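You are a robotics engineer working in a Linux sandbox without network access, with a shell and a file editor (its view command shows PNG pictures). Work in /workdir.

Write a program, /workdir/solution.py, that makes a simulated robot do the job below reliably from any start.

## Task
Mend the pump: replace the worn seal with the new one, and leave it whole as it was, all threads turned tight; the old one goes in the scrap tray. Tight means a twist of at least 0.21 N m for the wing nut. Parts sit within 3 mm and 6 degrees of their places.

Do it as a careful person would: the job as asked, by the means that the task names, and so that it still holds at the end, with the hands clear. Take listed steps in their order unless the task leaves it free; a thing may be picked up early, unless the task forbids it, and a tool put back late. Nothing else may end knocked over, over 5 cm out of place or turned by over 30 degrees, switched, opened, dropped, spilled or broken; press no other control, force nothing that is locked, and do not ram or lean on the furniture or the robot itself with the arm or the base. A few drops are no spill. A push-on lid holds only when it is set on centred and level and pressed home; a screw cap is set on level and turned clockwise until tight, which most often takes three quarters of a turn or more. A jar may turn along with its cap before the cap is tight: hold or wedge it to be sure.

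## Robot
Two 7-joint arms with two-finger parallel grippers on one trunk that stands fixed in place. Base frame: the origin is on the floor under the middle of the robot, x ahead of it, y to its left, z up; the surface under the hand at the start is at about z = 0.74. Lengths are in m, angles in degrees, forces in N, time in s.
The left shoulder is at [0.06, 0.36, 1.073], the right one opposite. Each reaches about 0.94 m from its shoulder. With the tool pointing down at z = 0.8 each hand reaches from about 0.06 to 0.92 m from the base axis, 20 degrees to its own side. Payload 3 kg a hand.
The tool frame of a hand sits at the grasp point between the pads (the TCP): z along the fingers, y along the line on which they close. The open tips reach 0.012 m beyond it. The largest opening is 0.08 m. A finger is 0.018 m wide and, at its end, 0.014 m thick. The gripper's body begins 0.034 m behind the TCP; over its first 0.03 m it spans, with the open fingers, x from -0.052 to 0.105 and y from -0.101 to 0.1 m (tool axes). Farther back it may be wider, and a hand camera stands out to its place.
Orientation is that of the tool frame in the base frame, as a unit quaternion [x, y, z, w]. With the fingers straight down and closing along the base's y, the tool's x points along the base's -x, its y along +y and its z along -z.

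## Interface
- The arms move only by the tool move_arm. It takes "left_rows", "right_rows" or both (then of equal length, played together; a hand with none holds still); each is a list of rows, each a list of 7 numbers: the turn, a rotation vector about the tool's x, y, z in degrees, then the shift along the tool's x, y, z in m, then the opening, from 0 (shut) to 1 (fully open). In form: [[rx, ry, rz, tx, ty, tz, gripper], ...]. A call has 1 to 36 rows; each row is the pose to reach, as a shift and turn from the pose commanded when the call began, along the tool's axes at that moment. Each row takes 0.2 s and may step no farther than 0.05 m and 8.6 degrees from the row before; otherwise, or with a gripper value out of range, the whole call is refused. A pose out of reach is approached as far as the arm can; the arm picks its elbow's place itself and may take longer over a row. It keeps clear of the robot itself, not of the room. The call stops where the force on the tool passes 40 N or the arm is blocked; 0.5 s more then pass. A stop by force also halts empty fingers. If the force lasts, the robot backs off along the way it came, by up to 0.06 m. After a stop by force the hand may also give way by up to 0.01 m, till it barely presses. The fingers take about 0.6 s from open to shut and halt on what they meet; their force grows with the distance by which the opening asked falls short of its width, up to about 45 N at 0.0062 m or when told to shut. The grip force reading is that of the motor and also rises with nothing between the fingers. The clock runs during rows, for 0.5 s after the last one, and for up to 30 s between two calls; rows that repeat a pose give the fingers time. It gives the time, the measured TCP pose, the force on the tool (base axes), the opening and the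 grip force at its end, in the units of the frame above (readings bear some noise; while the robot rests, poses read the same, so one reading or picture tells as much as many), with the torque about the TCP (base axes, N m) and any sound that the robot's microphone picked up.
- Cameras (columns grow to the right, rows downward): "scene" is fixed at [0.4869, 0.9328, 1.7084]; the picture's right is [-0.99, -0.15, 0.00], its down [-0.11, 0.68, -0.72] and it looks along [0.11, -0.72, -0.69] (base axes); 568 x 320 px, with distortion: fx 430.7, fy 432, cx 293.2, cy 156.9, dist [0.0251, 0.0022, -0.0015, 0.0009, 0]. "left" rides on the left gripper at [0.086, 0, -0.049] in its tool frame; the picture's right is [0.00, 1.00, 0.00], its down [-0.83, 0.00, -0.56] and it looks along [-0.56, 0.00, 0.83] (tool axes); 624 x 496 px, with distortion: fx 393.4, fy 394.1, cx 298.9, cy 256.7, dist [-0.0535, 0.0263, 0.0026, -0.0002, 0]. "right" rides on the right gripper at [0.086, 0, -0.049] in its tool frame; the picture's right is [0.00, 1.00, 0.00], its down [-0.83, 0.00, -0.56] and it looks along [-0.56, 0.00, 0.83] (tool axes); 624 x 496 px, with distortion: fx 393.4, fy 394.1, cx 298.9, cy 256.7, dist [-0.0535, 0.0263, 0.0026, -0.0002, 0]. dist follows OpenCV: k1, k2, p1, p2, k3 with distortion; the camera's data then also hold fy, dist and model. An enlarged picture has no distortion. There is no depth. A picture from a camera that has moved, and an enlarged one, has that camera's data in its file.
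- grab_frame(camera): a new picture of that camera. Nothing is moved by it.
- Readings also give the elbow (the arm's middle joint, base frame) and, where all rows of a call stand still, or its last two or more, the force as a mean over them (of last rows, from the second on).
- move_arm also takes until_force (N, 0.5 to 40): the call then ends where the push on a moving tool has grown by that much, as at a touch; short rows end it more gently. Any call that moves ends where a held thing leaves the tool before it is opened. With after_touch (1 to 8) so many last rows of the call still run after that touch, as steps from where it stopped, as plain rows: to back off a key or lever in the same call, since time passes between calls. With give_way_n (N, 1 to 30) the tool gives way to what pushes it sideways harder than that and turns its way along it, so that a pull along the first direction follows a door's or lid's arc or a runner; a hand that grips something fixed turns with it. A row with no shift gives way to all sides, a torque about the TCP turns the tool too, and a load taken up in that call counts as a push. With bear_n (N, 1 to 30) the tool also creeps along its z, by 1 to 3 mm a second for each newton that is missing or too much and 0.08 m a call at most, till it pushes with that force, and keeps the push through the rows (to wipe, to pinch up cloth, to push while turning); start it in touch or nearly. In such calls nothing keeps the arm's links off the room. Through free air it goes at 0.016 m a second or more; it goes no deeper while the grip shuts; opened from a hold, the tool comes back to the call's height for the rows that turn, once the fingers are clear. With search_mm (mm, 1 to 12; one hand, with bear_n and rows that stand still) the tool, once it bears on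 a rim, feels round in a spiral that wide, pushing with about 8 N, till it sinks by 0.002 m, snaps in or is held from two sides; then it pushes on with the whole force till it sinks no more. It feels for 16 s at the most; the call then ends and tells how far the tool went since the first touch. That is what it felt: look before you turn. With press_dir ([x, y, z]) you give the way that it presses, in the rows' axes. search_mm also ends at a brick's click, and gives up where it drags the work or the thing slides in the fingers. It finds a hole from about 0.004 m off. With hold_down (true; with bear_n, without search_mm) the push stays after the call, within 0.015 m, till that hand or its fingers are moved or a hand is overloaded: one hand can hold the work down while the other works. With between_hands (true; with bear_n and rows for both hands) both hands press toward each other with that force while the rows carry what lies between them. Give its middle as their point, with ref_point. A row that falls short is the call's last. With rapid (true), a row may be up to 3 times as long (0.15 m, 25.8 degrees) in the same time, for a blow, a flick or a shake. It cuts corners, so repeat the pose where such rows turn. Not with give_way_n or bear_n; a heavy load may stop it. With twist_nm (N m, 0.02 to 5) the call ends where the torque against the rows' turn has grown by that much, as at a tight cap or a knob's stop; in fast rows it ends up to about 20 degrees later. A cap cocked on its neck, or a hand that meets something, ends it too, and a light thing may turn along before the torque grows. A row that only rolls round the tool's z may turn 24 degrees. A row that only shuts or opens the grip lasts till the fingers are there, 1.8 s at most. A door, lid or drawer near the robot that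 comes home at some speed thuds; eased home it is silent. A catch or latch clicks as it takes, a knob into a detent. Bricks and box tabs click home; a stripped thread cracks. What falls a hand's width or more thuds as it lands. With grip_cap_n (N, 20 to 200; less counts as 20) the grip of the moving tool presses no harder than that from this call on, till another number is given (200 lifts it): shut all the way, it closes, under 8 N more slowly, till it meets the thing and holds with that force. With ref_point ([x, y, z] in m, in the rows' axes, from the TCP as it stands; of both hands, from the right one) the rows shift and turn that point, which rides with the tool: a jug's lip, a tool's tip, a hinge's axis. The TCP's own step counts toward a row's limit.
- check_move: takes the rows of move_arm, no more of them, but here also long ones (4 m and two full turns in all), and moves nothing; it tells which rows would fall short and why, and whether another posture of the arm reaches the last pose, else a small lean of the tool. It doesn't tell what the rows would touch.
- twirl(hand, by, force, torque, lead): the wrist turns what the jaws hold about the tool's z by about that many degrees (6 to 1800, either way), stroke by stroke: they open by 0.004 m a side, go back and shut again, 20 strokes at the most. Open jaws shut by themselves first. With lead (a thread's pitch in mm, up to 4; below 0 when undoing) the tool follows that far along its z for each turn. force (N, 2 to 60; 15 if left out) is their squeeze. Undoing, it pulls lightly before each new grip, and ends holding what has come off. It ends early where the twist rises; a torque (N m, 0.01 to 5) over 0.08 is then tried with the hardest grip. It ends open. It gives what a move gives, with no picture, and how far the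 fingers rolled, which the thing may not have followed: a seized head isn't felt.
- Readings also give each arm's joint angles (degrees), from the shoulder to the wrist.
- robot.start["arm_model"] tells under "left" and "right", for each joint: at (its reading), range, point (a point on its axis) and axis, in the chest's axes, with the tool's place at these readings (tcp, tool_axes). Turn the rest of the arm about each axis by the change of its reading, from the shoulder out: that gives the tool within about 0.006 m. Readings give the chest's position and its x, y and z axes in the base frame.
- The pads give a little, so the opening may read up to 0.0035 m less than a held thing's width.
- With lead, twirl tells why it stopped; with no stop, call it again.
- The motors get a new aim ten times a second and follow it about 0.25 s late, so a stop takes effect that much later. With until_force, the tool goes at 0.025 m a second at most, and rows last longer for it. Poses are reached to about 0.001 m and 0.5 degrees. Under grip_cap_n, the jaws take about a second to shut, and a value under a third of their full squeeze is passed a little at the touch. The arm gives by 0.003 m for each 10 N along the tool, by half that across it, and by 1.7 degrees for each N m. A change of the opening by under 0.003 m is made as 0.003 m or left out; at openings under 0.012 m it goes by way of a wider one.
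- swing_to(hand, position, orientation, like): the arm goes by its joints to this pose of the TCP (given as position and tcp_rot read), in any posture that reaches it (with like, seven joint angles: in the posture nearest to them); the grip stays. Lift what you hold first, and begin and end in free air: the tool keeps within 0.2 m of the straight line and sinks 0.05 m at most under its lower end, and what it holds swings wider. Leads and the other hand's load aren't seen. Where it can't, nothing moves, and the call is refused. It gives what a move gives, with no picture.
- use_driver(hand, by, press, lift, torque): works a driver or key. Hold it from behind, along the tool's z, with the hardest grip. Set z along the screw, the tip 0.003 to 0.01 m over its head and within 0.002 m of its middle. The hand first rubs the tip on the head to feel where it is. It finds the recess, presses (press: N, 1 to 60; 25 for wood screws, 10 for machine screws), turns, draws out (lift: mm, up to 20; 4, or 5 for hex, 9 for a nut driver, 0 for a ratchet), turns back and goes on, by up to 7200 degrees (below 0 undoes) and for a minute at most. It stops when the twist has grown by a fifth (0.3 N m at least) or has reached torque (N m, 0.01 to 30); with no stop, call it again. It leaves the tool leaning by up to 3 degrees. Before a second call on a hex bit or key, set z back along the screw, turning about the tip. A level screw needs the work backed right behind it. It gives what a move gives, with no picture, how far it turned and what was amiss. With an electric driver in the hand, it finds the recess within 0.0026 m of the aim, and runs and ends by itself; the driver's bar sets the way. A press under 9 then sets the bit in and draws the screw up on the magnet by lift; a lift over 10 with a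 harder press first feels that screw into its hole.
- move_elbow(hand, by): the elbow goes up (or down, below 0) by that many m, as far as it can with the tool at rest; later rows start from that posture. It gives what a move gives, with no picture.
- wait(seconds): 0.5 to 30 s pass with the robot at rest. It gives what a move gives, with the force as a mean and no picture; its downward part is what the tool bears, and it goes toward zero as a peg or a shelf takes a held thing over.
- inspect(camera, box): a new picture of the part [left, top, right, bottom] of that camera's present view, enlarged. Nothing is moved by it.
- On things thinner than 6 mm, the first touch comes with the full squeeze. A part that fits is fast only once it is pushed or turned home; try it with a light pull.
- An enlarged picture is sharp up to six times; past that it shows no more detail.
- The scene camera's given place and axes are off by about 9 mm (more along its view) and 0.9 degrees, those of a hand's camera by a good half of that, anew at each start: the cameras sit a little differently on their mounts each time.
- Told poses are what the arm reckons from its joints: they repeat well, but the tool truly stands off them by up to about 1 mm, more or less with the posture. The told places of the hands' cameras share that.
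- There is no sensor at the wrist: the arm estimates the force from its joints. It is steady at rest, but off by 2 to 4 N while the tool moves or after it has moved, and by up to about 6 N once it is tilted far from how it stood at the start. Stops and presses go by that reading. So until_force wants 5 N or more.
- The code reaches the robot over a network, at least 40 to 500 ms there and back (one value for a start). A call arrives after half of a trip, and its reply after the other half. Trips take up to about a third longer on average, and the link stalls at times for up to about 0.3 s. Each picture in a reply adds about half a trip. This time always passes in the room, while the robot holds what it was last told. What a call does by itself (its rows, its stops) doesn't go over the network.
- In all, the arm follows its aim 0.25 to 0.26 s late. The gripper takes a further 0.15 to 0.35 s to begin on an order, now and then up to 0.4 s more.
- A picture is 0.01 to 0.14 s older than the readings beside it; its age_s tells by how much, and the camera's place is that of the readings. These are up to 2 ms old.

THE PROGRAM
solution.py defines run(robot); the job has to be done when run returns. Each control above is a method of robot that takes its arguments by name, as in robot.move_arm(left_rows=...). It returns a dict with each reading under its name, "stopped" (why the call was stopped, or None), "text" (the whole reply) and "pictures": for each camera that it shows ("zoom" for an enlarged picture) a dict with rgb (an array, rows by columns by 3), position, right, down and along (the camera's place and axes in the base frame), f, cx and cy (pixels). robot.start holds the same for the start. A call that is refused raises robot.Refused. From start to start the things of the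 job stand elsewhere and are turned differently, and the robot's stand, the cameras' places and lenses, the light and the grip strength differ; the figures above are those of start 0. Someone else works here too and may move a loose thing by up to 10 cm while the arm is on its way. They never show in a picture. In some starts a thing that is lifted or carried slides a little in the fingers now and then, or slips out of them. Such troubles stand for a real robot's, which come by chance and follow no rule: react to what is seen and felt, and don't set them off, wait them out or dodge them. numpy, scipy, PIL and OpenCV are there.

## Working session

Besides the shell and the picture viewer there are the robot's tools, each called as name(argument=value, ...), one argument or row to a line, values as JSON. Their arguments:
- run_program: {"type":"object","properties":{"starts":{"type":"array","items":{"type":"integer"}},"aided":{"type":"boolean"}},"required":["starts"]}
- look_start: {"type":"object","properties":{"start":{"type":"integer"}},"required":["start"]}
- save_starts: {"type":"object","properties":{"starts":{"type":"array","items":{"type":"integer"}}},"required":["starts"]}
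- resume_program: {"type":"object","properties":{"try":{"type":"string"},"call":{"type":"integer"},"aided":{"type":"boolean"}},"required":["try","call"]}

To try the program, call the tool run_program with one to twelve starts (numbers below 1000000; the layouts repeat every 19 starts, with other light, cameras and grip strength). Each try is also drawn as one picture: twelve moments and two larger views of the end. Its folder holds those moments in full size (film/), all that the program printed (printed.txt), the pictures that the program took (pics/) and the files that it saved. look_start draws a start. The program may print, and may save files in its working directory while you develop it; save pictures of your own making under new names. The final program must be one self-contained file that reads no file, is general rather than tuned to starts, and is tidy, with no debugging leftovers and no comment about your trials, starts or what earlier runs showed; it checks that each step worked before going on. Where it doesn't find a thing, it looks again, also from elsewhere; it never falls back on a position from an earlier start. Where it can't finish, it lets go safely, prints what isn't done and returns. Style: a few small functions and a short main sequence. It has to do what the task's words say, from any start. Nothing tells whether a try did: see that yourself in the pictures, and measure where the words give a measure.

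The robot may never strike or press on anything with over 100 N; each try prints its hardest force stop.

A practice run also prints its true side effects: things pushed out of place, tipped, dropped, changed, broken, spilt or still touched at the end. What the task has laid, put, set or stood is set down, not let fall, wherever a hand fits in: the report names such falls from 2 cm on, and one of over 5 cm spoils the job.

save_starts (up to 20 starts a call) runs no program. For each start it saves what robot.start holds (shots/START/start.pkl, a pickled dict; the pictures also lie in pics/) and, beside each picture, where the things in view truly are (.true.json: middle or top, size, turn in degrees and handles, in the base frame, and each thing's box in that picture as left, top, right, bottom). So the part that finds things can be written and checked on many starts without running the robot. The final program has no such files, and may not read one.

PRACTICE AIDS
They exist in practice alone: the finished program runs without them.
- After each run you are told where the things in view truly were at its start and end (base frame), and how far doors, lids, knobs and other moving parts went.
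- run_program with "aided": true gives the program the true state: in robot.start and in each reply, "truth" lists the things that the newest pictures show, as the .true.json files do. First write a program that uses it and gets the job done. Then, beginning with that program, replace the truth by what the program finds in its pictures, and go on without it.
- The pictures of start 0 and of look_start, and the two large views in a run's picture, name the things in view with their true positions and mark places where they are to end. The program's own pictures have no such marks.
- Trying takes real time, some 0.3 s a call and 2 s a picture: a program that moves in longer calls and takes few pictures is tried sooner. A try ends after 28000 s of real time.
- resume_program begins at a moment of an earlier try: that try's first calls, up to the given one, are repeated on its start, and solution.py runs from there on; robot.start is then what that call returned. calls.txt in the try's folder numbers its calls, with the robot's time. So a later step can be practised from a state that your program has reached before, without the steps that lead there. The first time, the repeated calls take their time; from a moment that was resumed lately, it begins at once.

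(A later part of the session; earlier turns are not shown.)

run_program(
  starts=[412,432,433,434,435,436,437,438,439,440],
  aided=true,
)

```text
start 412: the program ran to its end; ended at 6047 s after 4255 calls; force stops 1, the hardest at 40 N; side effects: none; picture: runs/048_start412/film.png
truly, at the start (base frame, m): new seal middle [0.609, 0.214, 0.747], turned 60.0 degrees; three eared casing middle [0.626, 0.06, 0.823], turned -90.0 degrees; impeller retainer middle [0.625, 0.06, 0.828], turned -90.0 degrees; wing nut middle [0.676, 0.06, 0.826], turned -90.0 degrees; wing nut middle [0.603, 0.106, 0.826], turned -90.0 degrees; wing nut middle [0.603, 0.014, 0.826], turned -90.0 degrees; scrap top [0.685, -0.19, 0.744], turned -90.0 degrees; scrap tray middle [0.685, -0.19, 0.751], turned -90.0 degrees; leaflet middle [0.851, 0.148, 0.873], turned -82.0 degrees
truly, at the end (base frame, m): new seal middle [0.625, 0.06, 0.796], turned 81.0 degrees; vaned impeller middle [0.48, 0.081, 0.749], turned -118.0 degrees; three eared casing middle [0.526, 0.36, 0.771], turned -92.0 degrees; impeller retainer middle [0.719, 0.234, 0.746], turned 76.0 degrees; wing nut middle [0.586, -0.14, 0.748], turned -20.0 degrees; wing nut middle [0.465, 0.158, 0.745], turned 133.0 degrees; wing nut middle [0.446, 0.02, 0.748], turned -20.0 degrees; worn seal middle [0.688, -0.188, 0.751], turned -54.0 degrees; scrap top [0.685, -0.19, 0.744], turned -90.0 degrees
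7 Trying again: the impeller is not where it was
991 found impeller [482.  80. 749.] tilt 0 in 604 calls TRUE [0.48, 0.081, 0.749] yaw -118.0 tilt 0
999 inject worn seal at row 8 of 14 [ 0.445 -0.04   0.775] 
1002 Trying again: the worn seal left the fingers
1020 found worn seal [478. -20. 747.] tilt 0 in 18 calls TRUE [0.477, -0.02, 0.747] yaw -86.0 tilt 0
1043 inject new seal at row 5 of 12 [0.627 0.06  0.858] 
1046 Trying again: the new seal left the fingers
1259 found new seal [589. 219. 753.] tilt 91 in 213 calls TRUE [0.588, 0.219, 0.751] yaw 144.0 tilt 90
1286 found new seal [425. 219. 747.] tilt 0 in 16 calls TRUE [0.424, 0.219, 0.747] yaw 133.0 tilt 0
1294 inject new seal at row 8 of 17 [0.589 0.089 0.857] 
1297 Trying again: the new seal left the fingers
1331 found new seal [502. 145. 751.] tilt 91 in 34 calls TRUE [0.501, 0.145, 0.751] yaw 109.0 tilt 90
1363 found new seal [624. 254. 747.] tilt 0 in 20 calls TRUE [0.623, 0.254, 0.747] yaw 77.0 tilt 0
1379 Trying again: no hand can get at the impeller
1805 found impeller [435.  22. 773.] tilt 94 in 426 calls TRUE [0.48, 0.081, 0.749] yaw -118.0 tilt 0
1807 Trying again: the impeller is not where it was
1821 found impeller [482.  80. 749.] tilt 0 in 14 calls TRUE [0.48, 0.081, 0.749] yaw -118.0 tilt 0
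1821 Trying again: no hand can get at the impeller
2237 found impeller [593. 162. 816.] tilt 57 in 416 calls 
2239 Trying again: the impeller is not where it was
2265 found impeller [482.  81. 749.] tilt 0 in 26 calls TRUE [0.48, 0.081, 0.749] yaw -118.0 tilt 0
2265 Trying again: no hand can get at the impeller
2778 found impeller [482.  80. 749.] tilt 0 in 513 calls TRUE [0.48, 0.081, 0.749] yaw -118.0 tilt 0
2778 Trying again: no hand can get at the impeller
3193 found impeller [423.  37. 769.] tilt 87 in 415 calls TRUE [0.48, 0.081, 0.749] yaw -118.0 tilt 0
3195 Trying again: the impeller is not where it was
3431 found impeller [482.  81. 749.] tilt 0 in 236 calls TRUE [0.48, 0.081, 0.749] yaw -118.0 tilt 0
3431 Trying again: no hand can get at the impeller
3879 found impeller [435.  10. 770.] tilt 94 in 448 calls 
3881 Trying again: the impeller is not where it was
4253 found impeller [482.  80. 749.] tilt 0 in 372 calls TRUE [0.48, 0.081, 0.749] yaw -118.0 tilt 0
4253 Trying again: no hand can get at the impeller
4253 Stopped because too many troubles with the impeller. Not done: slide_on impeller; press_on retainer; slide_on casing; screw_on wing nut 3; screw_on wing nut 2; screw_on wing nut 1

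start 432: the program ran to its end; ended at 1425 s after 630 calls; force stops 0; side effects: none; picture: runs/048_start432/film.png
truly, at the start (base frame, m): new seal middle [0.607, 0.007, 0.747], turned 66.0 degrees; three eared casing middle [0.626, 0.16, 0.823], turned -90.0 degrees; wing nut middle [0.676, 0.16, 0.826], turned -90.0 degrees; wing nut middle [0.603, 0.206, 0.826], turned -90.0 degrees; wing nut middle [0.603, 0.114, 0.826], turned -90.0 degrees; scrap top [0.685, -0.09, 0.744], turned -90.0 degrees; scrap tray middle [0.685, -0.09, 0.751], turned -90.0 degrees
truly, at the end (base frame, m): new seal middle [0.625, 0.16, 0.796], turned 114.0 degrees; three eared casing middle [0.626, 0.16, 0.823], turned -89.0 degrees; wing nut middle [0.676, 0.16, 0.826], turned -35.0 degrees; wing nut middle [0.603, 0.206, 0.826], turned 52.0 degrees; wing nut middle [0.603, 0.114, 0.826], turned 21.0 degrees; worn seal middle [0.687, -0.089, 0.751], turned -91.0 degrees; scrap top [0.685, -0.09, 0.744], turned -90.0 degrees
110 inject wing nut 3 at row 6 of 15 [0.612 0.321 0.804] thud
113 Trying again: the wing nut 3 left the fingers
131 found wing nut 3 [635. 259. 748.] tilt 0 in 18 calls TRUE [0.635, 0.259, 0.748] yaw -11.0 tilt 0
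205 inject new seal at row 6 of 14 [0.622 0.138 0.857] 
208 Trying again: the new seal left the fingers
240 found new seal [612.  65. 747.] tilt 0 in 32 calls TRUE [0.613, 0.065, 0.747] yaw 69.0 tilt 0
248 inject new seal at row 15 of 20 [ 0.544 -0.02   0.776] 
251 Trying again: the new seal left the fingers
272 found new seal [552. -26. 747.] tilt 0 in 21 calls TRUE [0.553, -0.027, 0.747] yaw 112.0 tilt 0
402 inject wing nut 2 at row 11 of 16 [0.603 0.114 0.852] 
405 Trying again: the wing nut 2 left the fingers
434 found wing nut 2 [530.  10. 746.] tilt 121 in 29 calls TRUE [0.531, 0.01, 0.745] yaw -168.0 tilt 119
464 found wing nut 2 [534. -20. 746.] tilt 121 in 19 calls TRUE [0.535, -0.021, 0.745] yaw -90.0 tilt 119
497 found wing nut 2 [528. -44. 746.] tilt 90 in 21 calls TRUE [0.529, -0.044, 0.746] yaw 24.0 tilt 90
526 found wing nut 2 [522. -59. 748.] tilt 0 in 18 calls TRUE [0.523, -0.059, 0.748] yaw 69.0 tilt 0
628 The pump is mended and the worn seal is in the tray.

start 433: the program ran to its end; ended at 1856 s after 1020 calls; force stops 0; side effects: none; picture: runs/048_start433/film.png
truly, at the start (base frame, m): new seal middle [0.805, -0.002, 0.747], turned 128.0 degrees; three eared casing middle [0.726, 0.11, 0.823], turned -90.0 degrees; wing nut middle [0.776, 0.11, 0.826], turned -90.0 degrees; wing nut middle [0.703, 0.156, 0.826], turned -90.0 degrees; wing nut middle [0.703, 0.064, 0.826], turned -90.0 degrees; scrap top [0.785, -0.14, 0.744], turned -90.0 degrees; scrap tray middle [0.785, -0.14, 0.751], turned -90.0 degrees
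truly, at the end (base frame, m): 
57 inject wing nut 1 at row 8 of 19 [0.587 0.152 0.78 ] 
60 Trying again: the wing nut 1 left the fingers
78 found wing nut 1 [621. 152. 750.] tilt 0 in 18 calls TRUE [0.621, 0.152, 0.748] yaw 27.0 tilt 0
190 inject worn seal at row 6 of 16 [0.551 0.11  0.782] 
193 Trying again: the worn seal left the fingers
208 found worn seal [616.  82. 748.] tilt 0 in 15 calls TRUE [0.616, 0.081, 0.747] yaw 45.0 tilt 180
217 inject worn seal at row 4 of 17 [ 0.715 -0.047  0.806] 
220 Trying again: the worn seal left the fingers
251 found worn seal [660.  23. 748.] tilt 0 in 31 calls TRUE [0.661, 0.024, 0.747] yaw 43.0 tilt 180
286 inject new seal at row 1 of 16 [0.604 0.056 0.783] 
289 Trying again: the new seal left the fingers
312 found new seal [520.  18. 748.] tilt 0 in 23 calls TRUE [0.52, 0.018, 0.747] yaw -72.0 tilt 0
323 inject new seal at row 10 of 15 [0.725 0.11  0.859] 
326 Trying again: the new seal left the fingers
597 found new seal [555. 139. 752.] tilt 90 in 271 calls TRUE [0.555, 0.138, 0.751] yaw -119.0 tilt 90
621 found new seal [490. 108. 748.] tilt 0 in 13 calls TRUE [0.49, 0.107, 0.747] yaw -17.0 tilt 0
686 inject casing at row 2 of 18 [ 0.654 -0.01   0.817] 
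689 Trying again: the casing left the fingers
706 found casing [630. -44. 772.] tilt 0 in 17 calls TRUE [0.63, -0.045, 0.771] yaw -88.0 tilt 0
730 inject wing nut 3 at row 8 of 14 [0.776 0.11  0.853] thud
733 Trying again: the wing nut 3 left the fingers
769 found wing nut 3 [751. 170. 756.] tilt 0 in 36 calls TRUE [0.751, 0.17, 0.754] yaw -6.0 tilt 0
777 Trying again: the fingers missed the wing nut 3
805 found wing nut 3 [751. 172. 756.] tilt 1 in 28 calls TRUE [0.751, 0.172, 0.754] yaw 38.0 tilt 0
813 Trying again: the fingers missed the wing nut 3
841 found wing nut 3 [753. 172. 757.] tilt 1 in 28 calls TRUE [0.753, 0.172, 0.754] yaw 34.0 tilt 0
863 found wing nut 3 [664. 291. 750.] tilt 0 in 11 calls TRUE [0.664, 0.29, 0.748] yaw -20.0 tilt 0
1018 The pump is mended and the worn seal is in the tray.

start 434: the program ran to its end; ended at 1450 s after 716 calls; force stops 0; side effects: none; picture: runs/048_start434/film.png
truly, at the start (base frame, m): new seal middle [0.719, -0.047, 0.747], turned -134.0 degrees; three eared casing middle [0.676, 0.11, 0.823], turned -90.0 degrees; wing nut middle [0.726, 0.11, 0.826], turned -90.0 degrees; wing nut middle [0.653, 0.156, 0.826], turned -90.0 degrees; wing nut middle [0.653, 0.064, 0.826], turned -90.0 degrees; scrap top [0.735, -0.14, 0.744], turned -90.0 degrees; scrap tray middle [0.735, -0.14, 0.751], turned -90.0 degrees
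truly, at the end (base frame, m): new seal middle [0.675, 0.11, 0.796], turned -80.0 degrees; three eared casing middle [0.676, 0.11, 0.823], turned -90.0 degrees; wing nut middle [0.726, 0.11, 0.826], turned 145.0 degrees; wing nut middle [0.653, 0.156, 0.826], turned 42.0 degrees; wing nut middle [0.653, 0.064, 0.826], turned -152.0 degrees; worn seal middle [0.737, -0.139, 0.751], turned -71.0 degrees; scrap top [0.735, -0.14, 0.744], turned -90.0 degrees
83 inject wing nut 2 at row 12 of 17 [0.495 0.07  0.772] 
86 Trying again: the wing nut 2 left the fingers
102 found wing nut 2 [526.  88. 746.] tilt 121 in 16 calls TRUE [0.526, 0.088, 0.745] yaw -32.0 tilt 119
126 found wing nut 2 [499.  68. 746.] tilt 120 in 13 calls TRUE [0.499, 0.068, 0.745] yaw 10.0 tilt 119
213 inject worn seal at row 8 of 19 [ 0.662 -0.076  0.786] 
216 Trying again: the worn seal left the fingers
243 found worn seal [581.  -9. 747.] tilt 0 in 27 calls TRUE [0.582, -0.01, 0.747] yaw -88.0 tilt 0
252 inject worn seal at row 5 of 12 [ 0.737 -0.138  0.782] 
255 Trying again: the worn seal left the fingers
272 found worn seal [663. -77. 747.] tilt 0 in 17 calls TRUE [0.663, -0.077, 0.747] yaw -87.0 tilt 0
329 inject retainer at row 8 of 15 [0.674 0.109 0.855] 
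332 Trying again: the retainer left the fingers
354 found retainer [607. 148. 753.] tilt 1 in 22 calls TRUE [0.607, 0.149, 0.753] yaw -92.0 tilt 0
362 inject retainer at row 1 of 8 [0.495 0.21  0.78 ] 
365 Trying again: the retainer left the fingers
378 found retainer [572. 169. 746.] tilt 0 in 13 calls TRUE [0.572, 0.169, 0.747] yaw -87.0 tilt 0
405 inject casing at row 3 of 18 [ 0.608 -0.005  0.832] 
408 Trying again: the casing left the fingers
422 found casing [570. -71. 771.] tilt 0 in 14 calls TRUE [0.57, -0.071, 0.771] yaw -87.0 tilt 0
446 inject wing nut 3 at row 6 of 14 [0.718 0.13  0.856] 
449 Trying again: the wing nut 3 left the fingers
474 found wing nut 3 [693. 193. 748.] tilt 0 in 25 calls TRUE [0.693, 0.193, 0.748] yaw 6.0 tilt 0
564 found wing nut 2 [495.  49. 748.] tilt 0 in 13 calls TRUE [0.495, 0.049, 0.748] yaw -150.0 tilt 0
627 Trying again: the wing nut 1 left the fingers
649 found wing nut 1 [563. 153. 748.] tilt 0 in 22 calls TRUE [0.563, 0.153, 0.748] yaw 24.0 tilt 0
714 The pump is mended and the worn seal is in the tray.

start 435: the program ran to its end; ended at 1549 s after 647 calls; force stops 0; side effects: none; picture: runs/048_start435/film.png
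truly, at the start (base frame, m): new seal middle [0.801, -0.073, 0.747], turned -151.0 degrees; three eared casing middle [0.776, 0.11, 0.823], turned -90.0 degrees; wing nut middle [0.826, 0.11, 0.826], turned -90.0 degrees; wing nut middle [0.753, 0.156, 0.826], turned -90.0 degrees; wing nut middle [0.753, 0.064, 0.826], turned -90.0 degrees; scrap top [0.69, -0.092, 0.744], turned -100.0 degrees; scrap tray middle [0.69, -0.092, 0.751], turned -100.0 degrees
truly, at the end (base frame, m): new seal middle [0.775, 0.11, 0.796], turned 114.0 degrees; three eared casing middle [0.776, 0.11, 0.823], turned -90.0 degrees; wing nut middle [0.826, 0.11, 0.826], turned -35.0 degrees; wing nut middle [0.753, 0.156, 0.826], turned 25.0 degrees; wing nut middle [0.753, 0.064, 0.826], turned 37.0 degrees; worn seal middle [0.691, -0.091, 0.751], turned -158.0 degrees; scrap top [0.69, -0.092, 0.744], turned -100.0 degrees
133 inject retainer at row 8 of 16 [0.615 0.021 0.78 ] 
136 Trying again: the retainer left the fingers
157 found retainer [678.  54. 747.] tilt 0 in 21 calls TRUE [0.678, 0.055, 0.747] yaw -89.0 tilt 0
159 Trying again: the retainer is not where it was
189 found retainer [653.   9. 747.] tilt 0 in 30 calls TRUE [0.653, 0.009, 0.747] yaw -85.0 tilt 0
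212 inject worn seal at row 8 of 16 [0.557 0.11  0.782] 
215 Trying again: the worn seal left the fingers
233 found worn seal [646. 110. 747.] tilt 0 in 18 calls TRUE [0.646, 0.111, 0.747] yaw -91.0 tilt 0
242 inject worn seal at row 6 of 12 [ 0.689 -0.093  0.779] 
245 Trying again: the worn seal left the fingers
276 found worn seal [677. -12. 747.] tilt 0 in 31 calls TRUE [0.677, -0.012, 0.747] yaw -76.0 tilt 0
300 inject new seal at row 3 of 9 [ 0.575 -0.19   0.777] 
303 Trying again: the new seal left the fingers
315 found new seal [ 625. -212.  753.] tilt 89 in 12 calls TRUE [0.625, -0.212, 0.751] yaw 43.0 tilt 90
323 inject new seal at row 0 of 21 [ 0.612 -0.217  0.781] 
326 Trying again: the new seal left the fingers
338 found new seal [ 671. -222.  749.] tilt 179 in 12 calls 
361 found new seal [ 556. -191.  754.] tilt 89 in 11 calls TRUE [0.557, -0.191, 0.751] yaw -89.0 tilt 90
385 found new seal [ 515. -189.  751.] tilt 0 in 8 calls TRUE [0.516, -0.189, 0.747] yaw 108.0 tilt 0
460 inject casing at row 9 of 19 [0.734 0.165 0.895] 
463 Trying again: the casing left the fingers
480 found casing [697. 228. 771.] tilt 0 in 17 calls TRUE [0.696, 0.228, 0.771] yaw -85.0 tilt 0
645 The pump is mended and the worn seal is in the tray.

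start 436: the program ran to its end; ended at 1428 s after 870 calls; force stops 1, the hardest at 40 N; side effects: none; picture: runs/048_start436/film.png
truly, at the start (base frame, m): new seal middle [0.712, 0.161, 0.747], turned -147.0 degrees; three eared casing middle [0.626, 0.11, 0.823], turned -90.0 degrees; impeller retainer middle [0.625, 0.11, 0.828], turned -90.0 degrees; wing nut middle [0.676, 0.11, 0.826], turned -90.0 degrees; wing nut middle [0.603, 0.156, 0.826], turned -90.0 degrees; wing nut middle [0.603, 0.064, 0.826], turned -90.0 degrees; scrap top [0.6, -0.091, 0.744], turned 92.0 degrees; scrap tray middle [0.6, -0.091, 0.751], turned 92.0 degrees
truly, at the end (base frame, m): new seal middle [0.625, 0.11, 0.796], turned -112.0 degrees; vaned impeller middle [0.409, 0.115, 0.749], turned -95.0 degrees; three eared casing middle [0.446, 0.35, 0.771], turned -94.0 degrees; impeller retainer middle [0.445, 0.009, 0.747], turned -131.0 degrees; wing nut middle [0.605, 0.29, 0.748], turned -20.0 degrees; wing nut middle [0.445, 0.15, 0.748], turned -20.0 degrees; wing nut middle [0.456, 0.067, 0.748], turned -6.0 degrees; worn seal middle [0.602, -0.09, 0.751], turned -87.0 degrees; scrap top [0.6, -0.091, 0.744], turned 92.0 degrees
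49.] tilt 0 in 18 calls TRUE [0.426, -0.03, 0.749] yaw -159.0 tilt 0
316 inject new seal at row 0 of 12 [0.685 0.235 0.792] 
319 Trying again: the new seal left the fingers
346 found new seal [734. 187. 747.] tilt 180 in 27 calls TRUE [0.734, 0.187, 0.747] yaw 82.0 tilt 180
354 inject new seal at row 2 of 20 [0.703 0.236 0.808] 
357 Trying again: the new seal left the fingers
381 found new seal [744. 238. 751.] tilt 91 in 24 calls TRUE [0.744, 0.238, 0.751] yaw -160.0 tilt 90
404 found new seal [652. 328. 751.] tilt 90 in 12 calls TRUE [0.652, 0.328, 0.751] yaw -100.0 tilt 90
425 found new seal [605. 348. 747.] tilt 0 in 10 calls TRUE [0.604, 0.347, 0.747] yaw -106.0 tilt 0
451 Trying again: the impeller left the fingers
489 found impeller [511.  30. 749.] tilt 0 in 38 calls TRUE [0.511, 0.03, 0.749] yaw -155.0 tilt 0
513 inject retainer at row 9 of 16 [0.625 0.11  0.856] 
516 Trying again: the retainer left the fingers
543 found retainer [625. 110. 815.] tilt 174 in 27 calls TRUE [0.41, 0.093, 0.746] yaw -7.0 tilt 180
550 Trying again: the left hand did not get to its aim: out of reach
553 Trying again: the retainer left the fingers
655 found retainer [625. 110. 815.] tilt 175 in 102 calls TRUE [0.41, 0.093, 0.746] yaw -7.0 tilt 180
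662 Trying again: the left hand did not get to its aim: out of reach
663 inject retainer at row 7 of 18 [0.63  0.119 0.862] 
666 Trying again: the retainer left the fingers
698 found retainer [625. 109. 814.] tilt 175 in 32 calls TRUE [0.41, 0.093, 0.746] yaw -7.0 tilt 180
705 Trying again: the left hand did not get to its aim: out of reach
706 Trying again: the left hand did not get to its aim: out of reach
709 Trying again: the retainer left the fingers
723 found retainer [368. 101. 746.] tilt 179 in 14 calls 
731 Trying again: the fingers missed the retainer
744 found retainer [367. 101. 747.] tilt 179 in 13 calls 
778 found retainer [404. 108. 767.] tilt 83 in 19 calls TRUE [0.404, 0.108, 0.767] yaw -103.0 tilt 84
811 found retainer [393. 113. 756.] tilt 87 in 18 calls TRUE [0.393, 0.113, 0.756] yaw -95.0 tilt 86
836 found retainer [400. 100. 756.] tilt 85 in 13 calls TRUE [0.401, 0.1, 0.756] yaw 151.0 tilt 86
866 found retainer [409. 115. 753.] tilt 177 in 18 calls TRUE [0.445, 0.009, 0.747] yaw -131.0 tilt 0
868 Trying again: the retainer is not where it was
868 Stopped because too many troubles with the retainer. Not done: press_on retainer; slide_on casing; screw_on wing nut 3; screw_on wing nut 2; screw_on wing nut 1

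start 437: the program ran to its end; ended at 829 s after 557 calls; force stops 0; side effects: none; picture: runs/048_start437/film.png
truly, at the start (base frame, m): new seal middle [0.571, -0.064, 0.747], turned 117.0 degrees; three eared casing middle [0.676, 0.16, 0.823], turned -90.0 degrees; wing nut middle [0.726, 0.16, 0.826], turned -90.0 degrees; wing nut middle [0.653, 0.206, 0.826], turned -90.0 degrees; wing nut middle [0.653, 0.114, 0.826], turned -90.0 degrees; scrap top [0.723, 0.007, 0.744], turned -88.0 degrees; scrap tray middle [0.723, 0.007, 0.751], turned -88.0 degrees
truly, at the end (base frame, m): new seal middle [0.571, -0.064, 0.747], turned 117.0 degrees; vaned impeller middle [0.476, 0.259, 0.749], turned 39.0 degrees; three eared casing middle [0.396, -0.08, 0.771], turned -92.0 degrees; impeller retainer middle [0.475, 0.18, 0.747], turned -89.0 degrees; wing nut middle [0.655, 0.34, 0.748], turned -20.0 degrees; wing nut middle [0.551, 0.201, 0.748], turned 16.0 degrees; wing nut middle [0.496, 0.119, 0.748], turned -20.0 degrees; worn seal middle [0.764, 0.086, 0.747], turned -78.0 degrees; scrap top [0.723, 0.006, 0.744], turned -87.0 degrees
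57 inject wing nut 1 at row 10 of 19 [0.516 0.2   0.779] 
60 Trying again: the wing nut 1 left the fingers
74 found wing nut 1 [552. 201. 748.] tilt 0 in 14 calls TRUE [0.551, 0.201, 0.748] yaw 16.0 tilt 0
146 inject retainer at row 0 of 15 [0.608 0.166 0.833] 
149 Trying again: the retainer left the fingers
176 found retainer [675. 160. 830.] tilt 1 in 27 calls TRUE [0.675, 0.16, 0.83] yaw -89.0 tilt 0
203 inject impeller at row 1 of 15 [0.625 0.259 0.859] 
206 Trying again: the impeller left the fingers
232 found impeller [728. 249. 753.] tilt 8 in 26 calls TRUE [0.728, 0.25, 0.753] yaw -44.0 tilt 8
252 inject worn seal at row 2 of 13 [0.706 0.064 0.804] thud
255 Trying again: the worn seal left the fingers
289 found worn seal [764.  86. 747.] tilt 0 in 34 calls TRUE [0.764, 0.086, 0.747] yaw -78.0 tilt 180
289 Trying again: no hand can get at the worn seal
322 found worn seal [764.  86. 747.] tilt 180 in 33 calls TRUE [0.764, 0.086, 0.747] yaw -78.0 tilt 180
322 Trying again: no hand can get at the worn seal
357 found worn seal [764.  86. 747.] tilt 0 in 35 calls TRUE [0.764, 0.086, 0.747] yaw -78.0 tilt 180
357 Trying again: no hand can get at the worn seal
389 found worn seal [764.  86. 747.] tilt 0 in 32 calls TRUE [0.764, 0.086, 0.747] yaw -78.0 tilt 180
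389 Trying again: no hand can get at the worn seal
419 found worn seal [764.  86. 747.] tilt 180 in 30 calls TRUE [0.764, 0.086, 0.747] yaw -78.0 tilt 180
419 Trying again: no hand can get at the worn seal
452 found worn seal [764.  86. 747.] tilt 0 in 33 calls TRUE [0.764, 0.086, 0.747] yaw -78.0 tilt 180
452 Trying again: no hand can get at the worn seal
486 found worn seal [764.  86. 747.] tilt 0 in 34 calls TRUE [0.764, 0.086, 0.747] yaw -78.0 tilt 180
486 Trying again: no hand can get at the worn seal
521 found worn seal [764.  86. 747.] tilt 0 in 35 calls TRUE [0.764, 0.086, 0.747] yaw -78.0 tilt 180
521 Trying again: no hand can get at the worn seal
555 found worn seal [764.  86. 747.] tilt 0 in 34 calls TRUE [0.764, 0.086, 0.747] yaw -78.0 tilt 180
555 Trying again: no hand can get at the worn seal
555 Stopped because too many troubles with the worn seal. Not done: scrap worn seal; slide_on new seal; slide_on impeller; press_on retainer; slide_on casing; screw_on wing nut 3; screw_on wing nut 2; screw_on wing nut 1

start 438: the program ran to its end; ended at 1312 s after 626 calls; force stops 0; side effects: none; picture: runs/048_start438/film.png
truly, at the start (base frame, m): new seal middle [0.744, 0.272, 0.747], turned 35.0 degrees; three eared casing middle [0.776, 0.16, 0.823], turned -90.0 degrees; wing nut middle [0.826, 0.16, 0.826], turned -90.0 degrees; wing nut middle [0.753, 0.206, 0.826], turned -90.0 degrees; wing nut middle [0.753, 0.114, 0.826], turned -90.0 degrees; scrap top [0.673, 0.028, 0.744], turned -44.0 degrees; scrap tray middle [0.673, 0.028, 0.751], turned -44.0 degrees
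truly, at the end (base frame, m): new seal middle [0.775, 0.16, 0.796], turned -44.0 degrees; three eared casing middle [0.776, 0.16, 0.823], turned -90.0 degrees; wing nut middle [0.826, 0.16, 0.826], turned -27.0 degrees; wing nut middle [0.753, 0.206, 0.826], turned 51.0 degrees; wing nut middle [0.753, 0.114, 0.826], turned 42.0 degrees; worn seal middle [0.676, 0.027, 0.751], turned 71.0 degrees; scrap top [0.673, 0.028, 0.744], turned -44.0 degrees
57 inject wing nut 1 at row 5 of 19 [0.658 0.203 0.807] 
60 Trying again: the wing nut 1 left the fingers
82 found wing nut 1 [678. 233. 746.] tilt 91 in 22 calls TRUE [0.678, 0.233, 0.746] yaw 4.0 tilt 90
106 found wing nut 1 [583. 240. 746.] tilt 85 in 13 calls TRUE [0.583, 0.24, 0.746] yaw 91.0 tilt 90
196 inject impeller at row 4 of 18 [0.646 0.197 0.785] 
199 Trying again: the impeller left the fingers
228 found impeller [685. 180. 752.] tilt 8 in 29 calls TRUE [0.685, 0.18, 0.753] yaw -78.0 tilt 8
248 inject worn seal at row 4 of 13 [0.701 0.061 0.796] 
251 Trying again: the worn seal left the fingers
279 found worn seal [667. 135. 746.] tilt 0 in 28 calls 
287 inject worn seal at row 1 of 9 [0.674 0.045 0.785] 
290 Trying again: the worn seal left the fingers
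316 found worn seal [669. 111. 746.] tilt 0 in 26 calls TRUE [0.669, 0.112, 0.747] yaw 125.0 tilt 180
369 inject retainer at row 5 of 17 [0.698 0.16  0.819] 
372 Trying again: the retainer left the fingers
405 found retainer [642. 160. 746.] tilt 0 in 33 calls TRUE [0.642, 0.16, 0.747] yaw -90.0 tilt 0
554 inject wing nut 1 at row 6 of 14 [0.52  0.241 0.779] 
555 Trying again: the left hand did not get to its aim: injected
565 found wing nut 1 [514. 240. 748.] tilt 0 in 6 calls TRUE [0.514, 0.24, 0.748] yaw 70.0 tilt 0
571 found wing nut 1 [514. 240. 748.] tilt 0 in 6 calls TRUE [0.514, 0.24, 0.748] yaw 70.0 tilt 0
624 The pump is mended and the worn seal is in the tray.

start 439: the program ran to its end; ended at 1380 s after 751 calls; force stops 0; side effects: none; picture: runs/048_start439/film.png
truly, at the start (base frame, m): new seal middle [0.735, 0.166, 0.747], turned -3.0 degrees; three eared casing middle [0.626, 0.21, 0.823], turned -90.0 degrees; wing nut middle [0.676, 0.21, 0.826], turned -90.0 degrees; wing nut middle [0.603, 0.256, 0.826], turned -90.0 degrees; wing nut middle [0.603, 0.164, 0.826], turned -90.0 degrees; scrap top [0.685, -0.04, 0.744], turned -90.0 degrees; scrap tray middle [0.685, -0.04, 0.751], turned -90.0 degrees
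truly, at the end (base frame, m): new seal middle [0.625, 0.211, 0.796], turned -42.0 degrees; vaned impeller middle [0.446, 0.311, 0.749], turned -17.0 degrees; three eared casing middle [0.54, 0.02, 0.771], turned -130.0 degrees; wing nut middle [0.626, 0.338, 0.748], turned -15.0 degrees; wing nut middle [0.446, 0.25, 0.748], turned -20.0 degrees; wing nut middle [0.445, 0.17, 0.748], turned -20.0 degrees; worn seal middle [0.689, -0.043, 0.751], turned -12.0 degrees; scrap top [0.685, -0.04, 0.744], turned -90.0 degrees
109 inject wing nut 3 at row 7 of 15 [0.604 0.389 0.804] 
112 Trying again: the wing nut 3 left the fingers
138 found wing nut 3 [627. 337. 748.] tilt 0 in 26 calls TRUE [0.626, 0.338, 0.748] yaw -15.0 tilt 0
146 inject casing at row 7 of 18 [0.531 0.05  0.815] 
149 Trying again: the casing left the fingers
162 found casing [540.  19. 771.] tilt 0 in 13 calls TRUE [0.54, 0.02, 0.771] yaw -130.0 tilt 0
170 inject retainer at row 10 of 15 [0.445 0.31  0.772] 
173 Trying again: the retainer left the fingers
185 found retainer [480. 293. 746.] tilt 0 in 12 calls TRUE [0.479, 0.293, 0.747] yaw -89.0 tilt 0
199 inject impeller at row 7 of 15 [0.535 0.389 0.786] 
202 Trying again: the impeller left the fingers
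216 found impeller [568. 324. 749.] tilt 0 in 14 calls TRUE [0.568, 0.324, 0.749] yaw -91.0 tilt 0
225 Trying again: the impeller left the fingers
250 found impeller [569. 324. 749.] tilt 0 in 25 calls TRUE [0.568, 0.325, 0.749] yaw -91.0 tilt 0
273 inject worn seal at row 11 of 17 [0.656 0.084 0.794] 
276 Trying again: the worn seal left the fingers
310 found worn seal [658. 103. 747.] tilt 0 in 34 calls 
363 inject retainer at row 7 of 13 [0.625 0.209 0.855] 
366 Trying again: the retainer left the fingers
390 found retainer [626. 210. 814.] tilt 179 in 24 calls 
399 Trying again: the retainer left the fingers
426 found retainer [625. 209. 815.] tilt 178 in 27 calls 
436 Trying again: the retainer left the fingers
498 found retainer [625. 209. 814.] tilt 175 in 62 calls 
507 Trying again: the retainer left the fingers
508 Trying again: the left hand did not get to its aim: out of reach
667 found retainer [625. 209. 815.] tilt 175 in 159 calls 
669 Trying again: the retainer is not where it was
698 found retainer [625. 209. 815.] tilt 177 in 29 calls 
705 Trying again: the left hand did not get to its aim: out of reach
708 Trying again: the retainer left the fingers
736 found retainer [625. 209. 815.] tilt 177 in 28 calls 
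743 Trying again: the left hand did not get to its aim: out of reach
744 Trying again: the left hand did not get to its aim: out of reach
744 Stopped because too many troubles with the retainer. Not done: press_on retainer; slide_on casing; screw_on wing nut 3; screw_on wing nut 2; screw_on wing nut 1

start 440: the program ran to its end; ended at 1478 s after 618 calls; force stops 0; side effects: none; picture: runs/048_start440/film.png
truly, at the start (base frame, m): new seal middle [0.814, 0.094, 0.747], turned 124.0 degrees; three eared casing middle [0.676, 0.11, 0.823], turned -90.0 degrees; wing nut middle [0.726, 0.11, 0.826], turned -90.0 degrees; wing nut middle [0.653, 0.156, 0.826], turned -90.0 degrees; wing nut middle [0.653, 0.064, 0.826], turned -90.0 degrees; scrap top [0.57, -0.021, 0.744], turned -33.0 degrees; scrap tray middle [0.57, -0.021, 0.751], turned -33.0 degrees
truly, at the end (base frame, m): new seal middle [0.675, 0.11, 0.796], turned 129.0 degrees; three eared casing middle [0.677, 0.11, 0.823], turned -90.0 degrees; wing nut middle [0.726, 0.11, 0.826], turned -27.0 degrees; wing nut middle [0.653, 0.156, 0.826], turned 46.0 degrees; wing nut middle [0.653, 0.064, 0.826], turned 23.0 degrees; worn seal middle [0.573, -0.021, 0.751], turned -60.0 degrees; scrap top [0.57, -0.021, 0.744], turned -33.0 degrees
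136 inject retainer at row 7 of 17 [0.5  0.11 0.78] 
139 Trying again: the retainer left the fingers
159 found retainer [593. 168. 747.] tilt 179 in 20 calls 
186 found retainer [432. 188. 749.] tilt 86 in 16 calls TRUE [0.432, 0.188, 0.749] yaw -67.0 tilt 86
209 inject worn seal at row 6 of 13 [ 0.572 -0.02   0.788] 
212 Trying again: the worn seal left the fingers
242 found worn seal [659.  45. 752.] tilt 1 in 30 calls TRUE [0.659, 0.044, 0.753] yaw -39.0 tilt 0
250 inject worn seal at row 4 of 11 [ 0.572 -0.021  0.783] 
253 Trying again: the worn seal left the fingers
284 found worn seal [660.  14. 747.] tilt 0 in 31 calls TRUE [0.66, 0.013, 0.747] yaw 12.0 tilt 180
305 inject new seal at row 9 of 16 [0.735 0.289 0.782] 
308 Trying again: the new seal left the fingers
321 found new seal [763. 226. 747.] tilt 0 in 13 calls TRUE [0.763, 0.226, 0.747] yaw 77.0 tilt 0
329 inject new seal at row 0 of 13 [0.726 0.177 0.814] 
332 Trying again: the new seal left the fingers
362 found new seal [762. 226. 747.] tilt 0 in 30 calls TRUE [0.762, 0.225, 0.747] yaw 78.0 tilt 0
420 found retainer [436. 190. 746.] tilt 0 in 15 calls TRUE [0.436, 0.19, 0.747] yaw -85.0 tilt 0
616 The pump is mended and the worn seal is in the tray.
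```

```bash
cd /workdir/runs; grep -v "^  " 048_start412/log.txt | head -20 | cut -c1-200; echo; grep -n -E "scan|confirm" 048_start412/log.txt | sed -n 1,60p | cut -c1-260
```

```text
inject wing nut 1 at row 1 of 19 [0.552 0.105 0.831] 
Trying again: the wing nut 1 left the fingers
found wing nut 1 [542. 114. 746.] tilt 117 in 23 calls TRUE [0.541, 0.114, 0.745] yaw 113.0 tilt 119
inject wing nut 1 at row 14 of 27 [0.465 0.114 0.787] 
Trying again: the wing nut 1 left the fingers
found wing nut 1 [462. 138. 745.] tilt 121 in 21 calls TRUE [0.46, 0.138, 0.745] yaw 47.0 tilt 119
found wing nut 1 [467. 158. 746.] tilt 121 in 10 calls TRUE [0.465, 0.158, 0.745] yaw 133.0 tilt 119
inject retainer at row 0 of 14 [0.559 0.067 0.834] 
Trying again: the retainer left the fingers
found retainer [627.  61. 815.] tilt 179 in 64 calls TRUE [0.719, 0.234, 0.746] yaw 76.0 tilt 180
Trying again: the left hand did not get to its aim: out of reach
Trying again: the left hand did not get to its aim: out of reach
found retainer [445.  81. 752.] tilt 177 in 20 calls TRUE [0.719, 0.234, 0.746] yaw 76.0 tilt 180
found retainer [445.  81. 752.] tilt 176 in 20 calls TRUE [0.719, 0.234, 0.746] yaw 76.0 tilt 180
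inject retainer at row 0 of 14 [0.454 0.078 0.78 ] 
Trying again: the retainer left the fingers
found retainer [460.  77. 753.] tilt 177 in 14 calls TRUE [0.719, 0.234, 0.746] yaw 76.0 tilt 180
found retainer [482.  80. 753.] tilt 177 in 20 calls TRUE [0.719, 0.234, 0.746] yaw 76.0 tilt 180
Trying again: the impeller is not where it was
found impeller [482.  80. 749.] tilt 0 in 604 calls TRUE [0.48, 0.081, 0.749] yaw -118.0 tilt 0

62:    81 scan wing nut 1 span 0.12  tiles 19: 0.64 [0.549  0.1171 0.7505] yaw -66.8 tilt 121;
64:    83 confirm wing nut 1 [0.5492 0.1172 0.7495] yaw -68.3 tilt 117 [0.66 0.6 ] TRUE [0.541, 0.114, 0.745] yaw 113.0 tilt 119
65:    83 confirm wing nut 1 [0.5357 0.1149 0.7334] yaw -59.2 tilt 75 [0.16 0.08] TRUE [0.541, 0.114, 0.745] yaw 113.0 tilt 119
82:    113 scan wing nut 1 span 0.12  tiles 17: 0.59 [0.4667 0.1326 0.7505] yaw -133.4 tilt 118; 0.38 [0.5641 0.1319 0.7524] yaw 0.5 tilt 92;
84:    115 confirm wing nut 1 [0.4669 0.1327 0.7496] yaw -133.1 tilt 121 [0.57 0.56] TRUE [0.46, 0.138, 0.745] yaw 47.0 tilt 119
85:    115 confirm wing nut 1 [0.4606 0.1462 0.7186] yaw -130.7 tilt 55 [0.05 0.01] TRUE [0.46, 0.138, 0.745] yaw 47.0 tilt 119
101:    134 scan wing nut 1 span 0.12  tiles 6: 0.61 [0.4612 0.1531 0.7505] yaw 132.5 tilt 121; 0.38 [0.5632 0.1322 0.7524] yaw -0.5 tilt 89;
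103:    136 confirm wing nut 1 [0.4613 0.1531 0.7504] yaw 132.4 tilt 121 [0.61 0.51] TRUE [0.465, 0.158, 0.745] yaw 133.0 tilt 119
104:    136 confirm wing nut 1 [0.4833 0.1686 0.7232] yaw 146.7 tilt 75 [0.11 0.06] TRUE [0.465, 0.158, 0.745] yaw 133.0 tilt 119
184:    240 scan retainer span 0.12  tiles 27: 0.51 [0.6494 0.0056 0.7548] yaw -14.1 tilt 90; 0.42 [0.6634 0.0607 0.7923] yaw 47.2 tilt 1;
186:    242 confirm retainer [0.6507 0.0042 0.7478] yaw -20.5 tilt 92 [0.09 0.05] TRUE [0.719, 0.234, 0.746] yaw 76.0 tilt 180
187:    242 confirm retainer [ 0.6387 -0.0057  0.7472] yaw -15.4 tilt 89 [0.24 0.06] TRUE [0.719, 0.234, 0.746] yaw 76.0 tilt 180
189:    244 confirm retainer [0.6373 0.0087 0.7505] yaw -12.2 tilt 92 [0.15 0.21] TRUE [0.719, 0.234, 0.746] yaw 76.0 tilt 180
190:    244 confirm retainer [ 0.6382 -0.0058  0.745 ] yaw -17.8 tilt 90 [0.19 0.08] TRUE [0.719, 0.234, 0.746] yaw 76.0 tilt 180
192:    246 confirm retainer [0.6761 0.0598 0.7813] yaw 39.4 tilt 3 [0.62 0.18] TRUE [0.719, 0.234, 0.746] yaw 76.0 tilt 180
193:    246 confirm retainer [0.6769 0.0597 0.7873] yaw 45.2 tilt 155 [-0.03  0.34] TRUE [0.719, 0.234, 0.746] yaw 76.0 tilt 180
195:    248 confirm retainer [0.6729 0.0602 0.784 ] yaw 49.0 tilt 2 [0.58 0.16] TRUE [0.719, 0.234, 0.746] yaw 76.0 tilt 180
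196:    248 confirm retainer [0.6777 0.0601 0.791 ] yaw 48.3 tilt 176 [0.34 0.37] TRUE [0.719, 0.234, 0.746] yaw 76.0 tilt 180
198:    273 scan retainer span 0.12  tiles 23: 0.46 [0.6226 0.0699 0.8338] yaw -24.3 tilt 180; 0.38 [0.5556 0.0632 0.7548] yaw 90.1 tilt 90; 0.37 [0.6295 0.1438 0.7493] yaw 90.2 tilt 79;
200:    275 confirm retainer [0.6268 0.0604 0.8217] yaw -34.4 tilt 179 [0.62 0.53] TRUE [0.719, 0.234, 0.746] yaw 76.0 tilt 180
201:    275 confirm retainer [0.6278 0.0595 0.8095] yaw -25.1 tilt 8 [0.43 0.25] TRUE [0.719, 0.234, 0.746] yaw 76.0 tilt 180
221:    302 scan retainer span 0.12  tiles 12: 0.46 [0.6245 0.0523 0.8433] yaw 178.5 tilt 90; 0.42 [0.4469 0.0814 0.7533] yaw -82.5 tilt 178;
223:    304 confirm retainer [0.6234 0.0524 0.8445] yaw 178.7 tilt 90 [0.47 0.07] TRUE [0.719, 0.234, 0.746] yaw 76.0 tilt 180
224:    304 confirm retainer [0.623  0.061  0.8498] yaw 177.1 tilt 88 [0.45 0.11] TRUE [0.719, 0.234, 0.746] yaw 76.0 tilt 180
226:    306 confirm retainer [0.619  0.0526 0.8472] yaw 178.5 tilt 90 [0.51 0.16] TRUE [0.719, 0.234, 0.746] yaw 76.0 tilt 180
227:    306 confirm retainer [0.6201 0.0611 0.8482] yaw 178.3 tilt 89 [0.44 0.07] TRUE [0.719, 0.234, 0.746] yaw 76.0 tilt 180
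229:    308 confirm retainer [0.445  0.0817 0.7588] yaw -80.3 tilt 177 [0.53 0.63] TRUE [0.719, 0.234, 0.746] yaw 76.0 tilt 180
230:    308 confirm retainer [0.4455 0.0813 0.7473] yaw -76.3 tilt 3 [0.46 0.54] TRUE [0.719, 0.234, 0.746] yaw 76.0 tilt 180
234:    322 scan retainer span 0.12  tiles 12: 0.50 [0.6246 0.0523 0.8433] yaw 178.2 tilt 89; 0.41 [0.4472 0.0816 0.7533] yaw -80.1 tilt 178;
236:    324 confirm retainer [0.6197 0.0526 0.8468] yaw 178.3 tilt 90 [0.52 0.  ] TRUE [0.719, 0.234, 0.746] yaw 76.0 tilt 180
237:    324 confirm retainer [0.6196 0.0611 0.854 ] yaw 178.0 tilt 90 [0.4 0. ] TRUE [0.719, 0.234, 0.746] yaw 76.0 tilt 180
239:    326 confirm retainer [0.6192 0.0526 0.8471] yaw 178.3 tilt 90 [0.51 0.16] TRUE [0.719, 0.234, 0.746] yaw 76.0 tilt 180
240:    326 confirm retainer [0.6209 0.0609 0.8449] yaw 176.0 tilt 91 [0.47 0.18] TRUE [0.719, 0.234, 0.746] yaw 76.0 tilt 180
242:    328 confirm retainer [0.4452 0.0818 0.7583] yaw -80.1 tilt 176 [0.54 0.63] TRUE [0.719, 0.234, 0.746] yaw 76.0 tilt 180
243:    328 confirm retainer [0.4457 0.0812 0.7471] yaw -85.6 tilt 3 [0.43 0.51] TRUE [0.719, 0.234, 0.746] yaw 76.0 tilt 180
260:    351 scan retainer span 0.12  tiles 10: 0.55 [0.463  0.0775 0.7533] yaw -77.3 tilt 179; 0.39 [0.6235 0.0516 0.8463] yaw 179.3 tilt 90;
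262:    353 confirm retainer [0.4596 0.0776 0.7592] yaw -78.2 tilt 177 [0.61 0.69] TRUE [0.719, 0.234, 0.746] yaw 76.0 tilt 180
263:    353 confirm retainer [0.4601 0.0769 0.7479] yaw -89.9 tilt 3 [0.45 0.55] TRUE [0.719, 0.234, 0.746] yaw 76.0 tilt 180
283:    383 scan retainer span 0.12  tiles 13: 0.52 [0.4862 0.0803 0.7533] yaw -81.9 tilt 178; 0.42 [0.6259 0.0514 0.8433] yaw 179.0 tilt 90;
285:    385 confirm retainer [0.4816 0.0803 0.7595] yaw -84.8 tilt 177 [0.48 0.61] TRUE [0.719, 0.234, 0.746] yaw 76.0 tilt 180
286:    385 confirm retainer [0.4818 0.0792 0.7485] yaw -93.5 tilt 4 [0.41 0.5 ] TRUE [0.719, 0.234, 0.746] yaw 76.0 tilt 180
293:    413 scan impeller span 0.12  tiles 24:
298:    441 scan impeller span 0.12  tiles 23:
300:    465 scan impeller span 0.12  tiles 22:
303:    489 scan impeller span 0.12  tiles 21:
305:    547 scan impeller span 0.30  tiles 56:
307:    609 scan impeller span 0.30  tiles 60:
309:    666 scan impeller span 0.30  tiles 55:
312:    725 scan impeller span 0.30  tiles 56:
314:    758 scan impeller span 0.15 askew tiles 31: 0.68 [0.7364 0.1748 0.7608] yaw 95.4 tilt 45; 0.66 [0.7438 0.1233 0.7608] yaw 101.1 tilt 45; 0.66 [0.7601 0.0096 0.7608] yaw 109.8 tilt 45; 0.66 [ 0.7648 -0.0225  0.7608] yaw 110.4 tilt 45;
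316:    760 confirm impeller [0.7247 0.1713 0.7728] yaw 98.1 tilt 45 [0.71 0.06] 
317:    760 confirm impeller [0.7636 0.1983 0.7494] yaw 111.4 tilt 136 [0.64 0.31] 
319:    762 confirm impeller [0.7308 0.1877 0.7645] yaw 101.9 tilt 45 [0.72 0.05] 
320:    762 confirm impeller [0.7365 0.1699 0.7787] yaw 89.2 tilt 136 [0.63 0.08] 
322:    764 confirm impeller [0.7383 0.1135 0.7676] yaw 105.3 tilt 45 [0.65 0.04] 
323:    764 confirm impeller [0.7653 0.1459 0.7548] yaw 96.3 tilt 136 [0.51 0.13] 
325:    766 confirm impeller [0.7408 0.1205 0.7641] yaw 72.9 tilt 45 [0.69 0.05] 
326:    766 confirm impeller [0.7432 0.1255 0.7785] yaw 98.3 tilt 136 [0.48 0.08] 
328:    768 confirm impeller [0.7726 0.0264 0.7463] yaw 106.5 tilt 45 [0.77 0.11] 
329:    768 confirm impeller [0.7829 0.0073 0.7715] yaw 117.9 tilt 138 [0.61 0.21] 
```

```bash
cd /workdir/dev; cat tape.py; cat t_hard.py
```

```text
import pickle, numpy as np, cv2
from scipy.spatial.transform import Rotation
def read(run):
    out = []
    with open(f'/workdir/runs/{run}/log.pkl', 'rb') as f:
        try:
            while True: out.append(pickle.load(f))
        except EOFError: return out
def yaw(r, s='left'):
    R = Rotation.from_quat(r[s + '_tcp_rot']).as_matrix()
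    return np.degrees(np.arctan2(-R[1, 0], -R[0, 0]))

import re
G = {}
def load(extra=''):
    src = ''.join(open('/workdir/dev/' + f).read() for f in ('p1_vision.py', 'p2_arm.py', 'p3_bench.py', 'p4_job.py')) + extra
    exec(src, G); return G
def pic(p): return {**p, 'rgb': cv2.imdecode(p['rgb'], 1)}
class Run:
    """Views of a run, made as the program makes them."""
    def __init__(self, run):
        self.t = read(run); self.log = open(f'/workdir/runs/{run}/log.txt').read()
        st = dict(self.t[0][2]); st['pictures'] = {c: pic(p) for c, p in st['pictures'].items()}
        self.start = st
        class R: start = st
        self.bench = G['Bench'](R)
        m = re.findall(r'calib \[(.*?)\] yaw (\S+) tilt \S+ mount \[(.*?)\] \[(.*?)\]', self.log)
        f = lambda s: np.array(s.split(), float)
        self.bench.left.mount = G['frame'](f(m[1][2]) / 1000, f(m[1][3])); self.bench.right.mount = G['frame'](f(m[-1][2]) / 1000, f(m[-1][3]))
        self.bench.pump.pose = G['upright'](*f(m[1][0]), float(m[1][1])); self.bench.height = f(m[1][0])[2]
    def view(self, n, blockers=()):
        side = self.t[n][1]['camera']; arm = getattr(self.bench, side)
        arm.reply = next(r for name, k, r in self.t[n::-1] if side + '_position' in r)
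        _, *own = arm.pieces(arm.aim_for(arm.pose()), arm.read('finger_gap'))
        v = G['View'](pic(self.t[n][2]['pictures']['zoom']), arm.mount, [*blockers, *own])
        v.told[:3, 3] = (arm.pose() @ arm.lens.told)[:3, 3]
        v.truth = self.t[n][2].get('truth') or []; v.tool = arm.pose()
        return v
    def spots(self, pat):
        for m in re.finditer(r'(\d+) spot (%s) span (\S+) agree (\S+) \[(.*?)\] yaw (\S+) tilt (\S+).*?(?:TRUE (\[.*?\]) yaw (\S+) .*)?$' % pat, self.log, re.M):
            yield int(m[1]), m[2], G['upright'](*np.array(m[5].split(), float), float(m[6])), float(m[4]), m[9] and float(m[9])
def overlay(v, shape, pose, k=2):
    im = np.clip(np.exp(v.log) - 12, 0, 255).astype(np.uint8)[..., ::-1]
    im = cv2.resize(im, None, fx=k, fy=k, interpolation=cv2.INTER_CUBIC)
    pts, px, _ = v.outline(shape, pose)
    for p, s in zip(px, v.shows(pts, pose)): cv2.circle(im, tuple(np.round((p + .5) * k - .5).astype(int).tolist()), 1, (0, 255, 0) if s else (0, 0, 255), -1)
    return im
def mont(ims, cols=3, w=620):
    ims = [cv2.resize(i, (w, int(w * .795)), interpolation=cv2.INTER_AREA) for i in ims]
    while len(ims) % cols: ims.append(ims[0] * 0)
    cv2.imwrite('/tmp/m.png', np.vstack([np.hstack(ims[k:k + cols]) for k in range(0, len(ims), cols)]))
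from tape import *; globals().update(load())
import sys,time
R=Run(sys.argv[1]); b=R.bench
rng=np.random.default_rng(0)
b.things['leaflet'].pose=upright(.9,.1,b.height); b.things['tray'].pose=upright(*b.pump.pose[:3,3]+(.06,-.25,0))
print(b.pump.pose[:3,3])
for name,casing in (('wing nut 1',1),('wing nut 1',0),('retainer',0),('worn seal',0)):
    for t in b.things.values():
        if t.seat is not None: t.pose=None
    th=b.things[name]; b.things['casing'].pose=b.seat(b.things['casing']) if casing else None
    th.pose=b.seat(th); P=resting_places(b,th,.13); r=np.linalg.norm(P[:,:2]-b.pump.pose[:2,3],axis=1)
    A=list(th.attitudes(False)); res=[]; t0=time.time()
    while len(res)<40:
        i=rng.integers(len(P))
        if r[i]>.125 or r[i]<.01: continue
        a=A[0] if rng.random()<.3 else A[rng.integers(len(A))]
        th.pose=frame(P[i])@upright(yaw=rng.uniform(0,360))@a
        if min(o.distance(carry(th.pose,th.shape.skin)).min() for o in b.others(th))<-.0005: continue
        try: arm,aim,op=choose_grasp(b,th,b.left); ok=arm.side[0]
        except Trouble: ok='X'
        d=(P[i]-b.pump.pose[:3,3])*1000
        res.append((r[i],'%s%.0f@%.0f/z%.0f'%(ok,r[i]*1000,np.degrees(np.arctan2(d[1],d[0])),d[2]) if ok=='X' else ok))
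    print(name,casing,'%.1fs'%((time.time()-t0)/40),*[x[1] for x in sorted(res)],flush=True)
```

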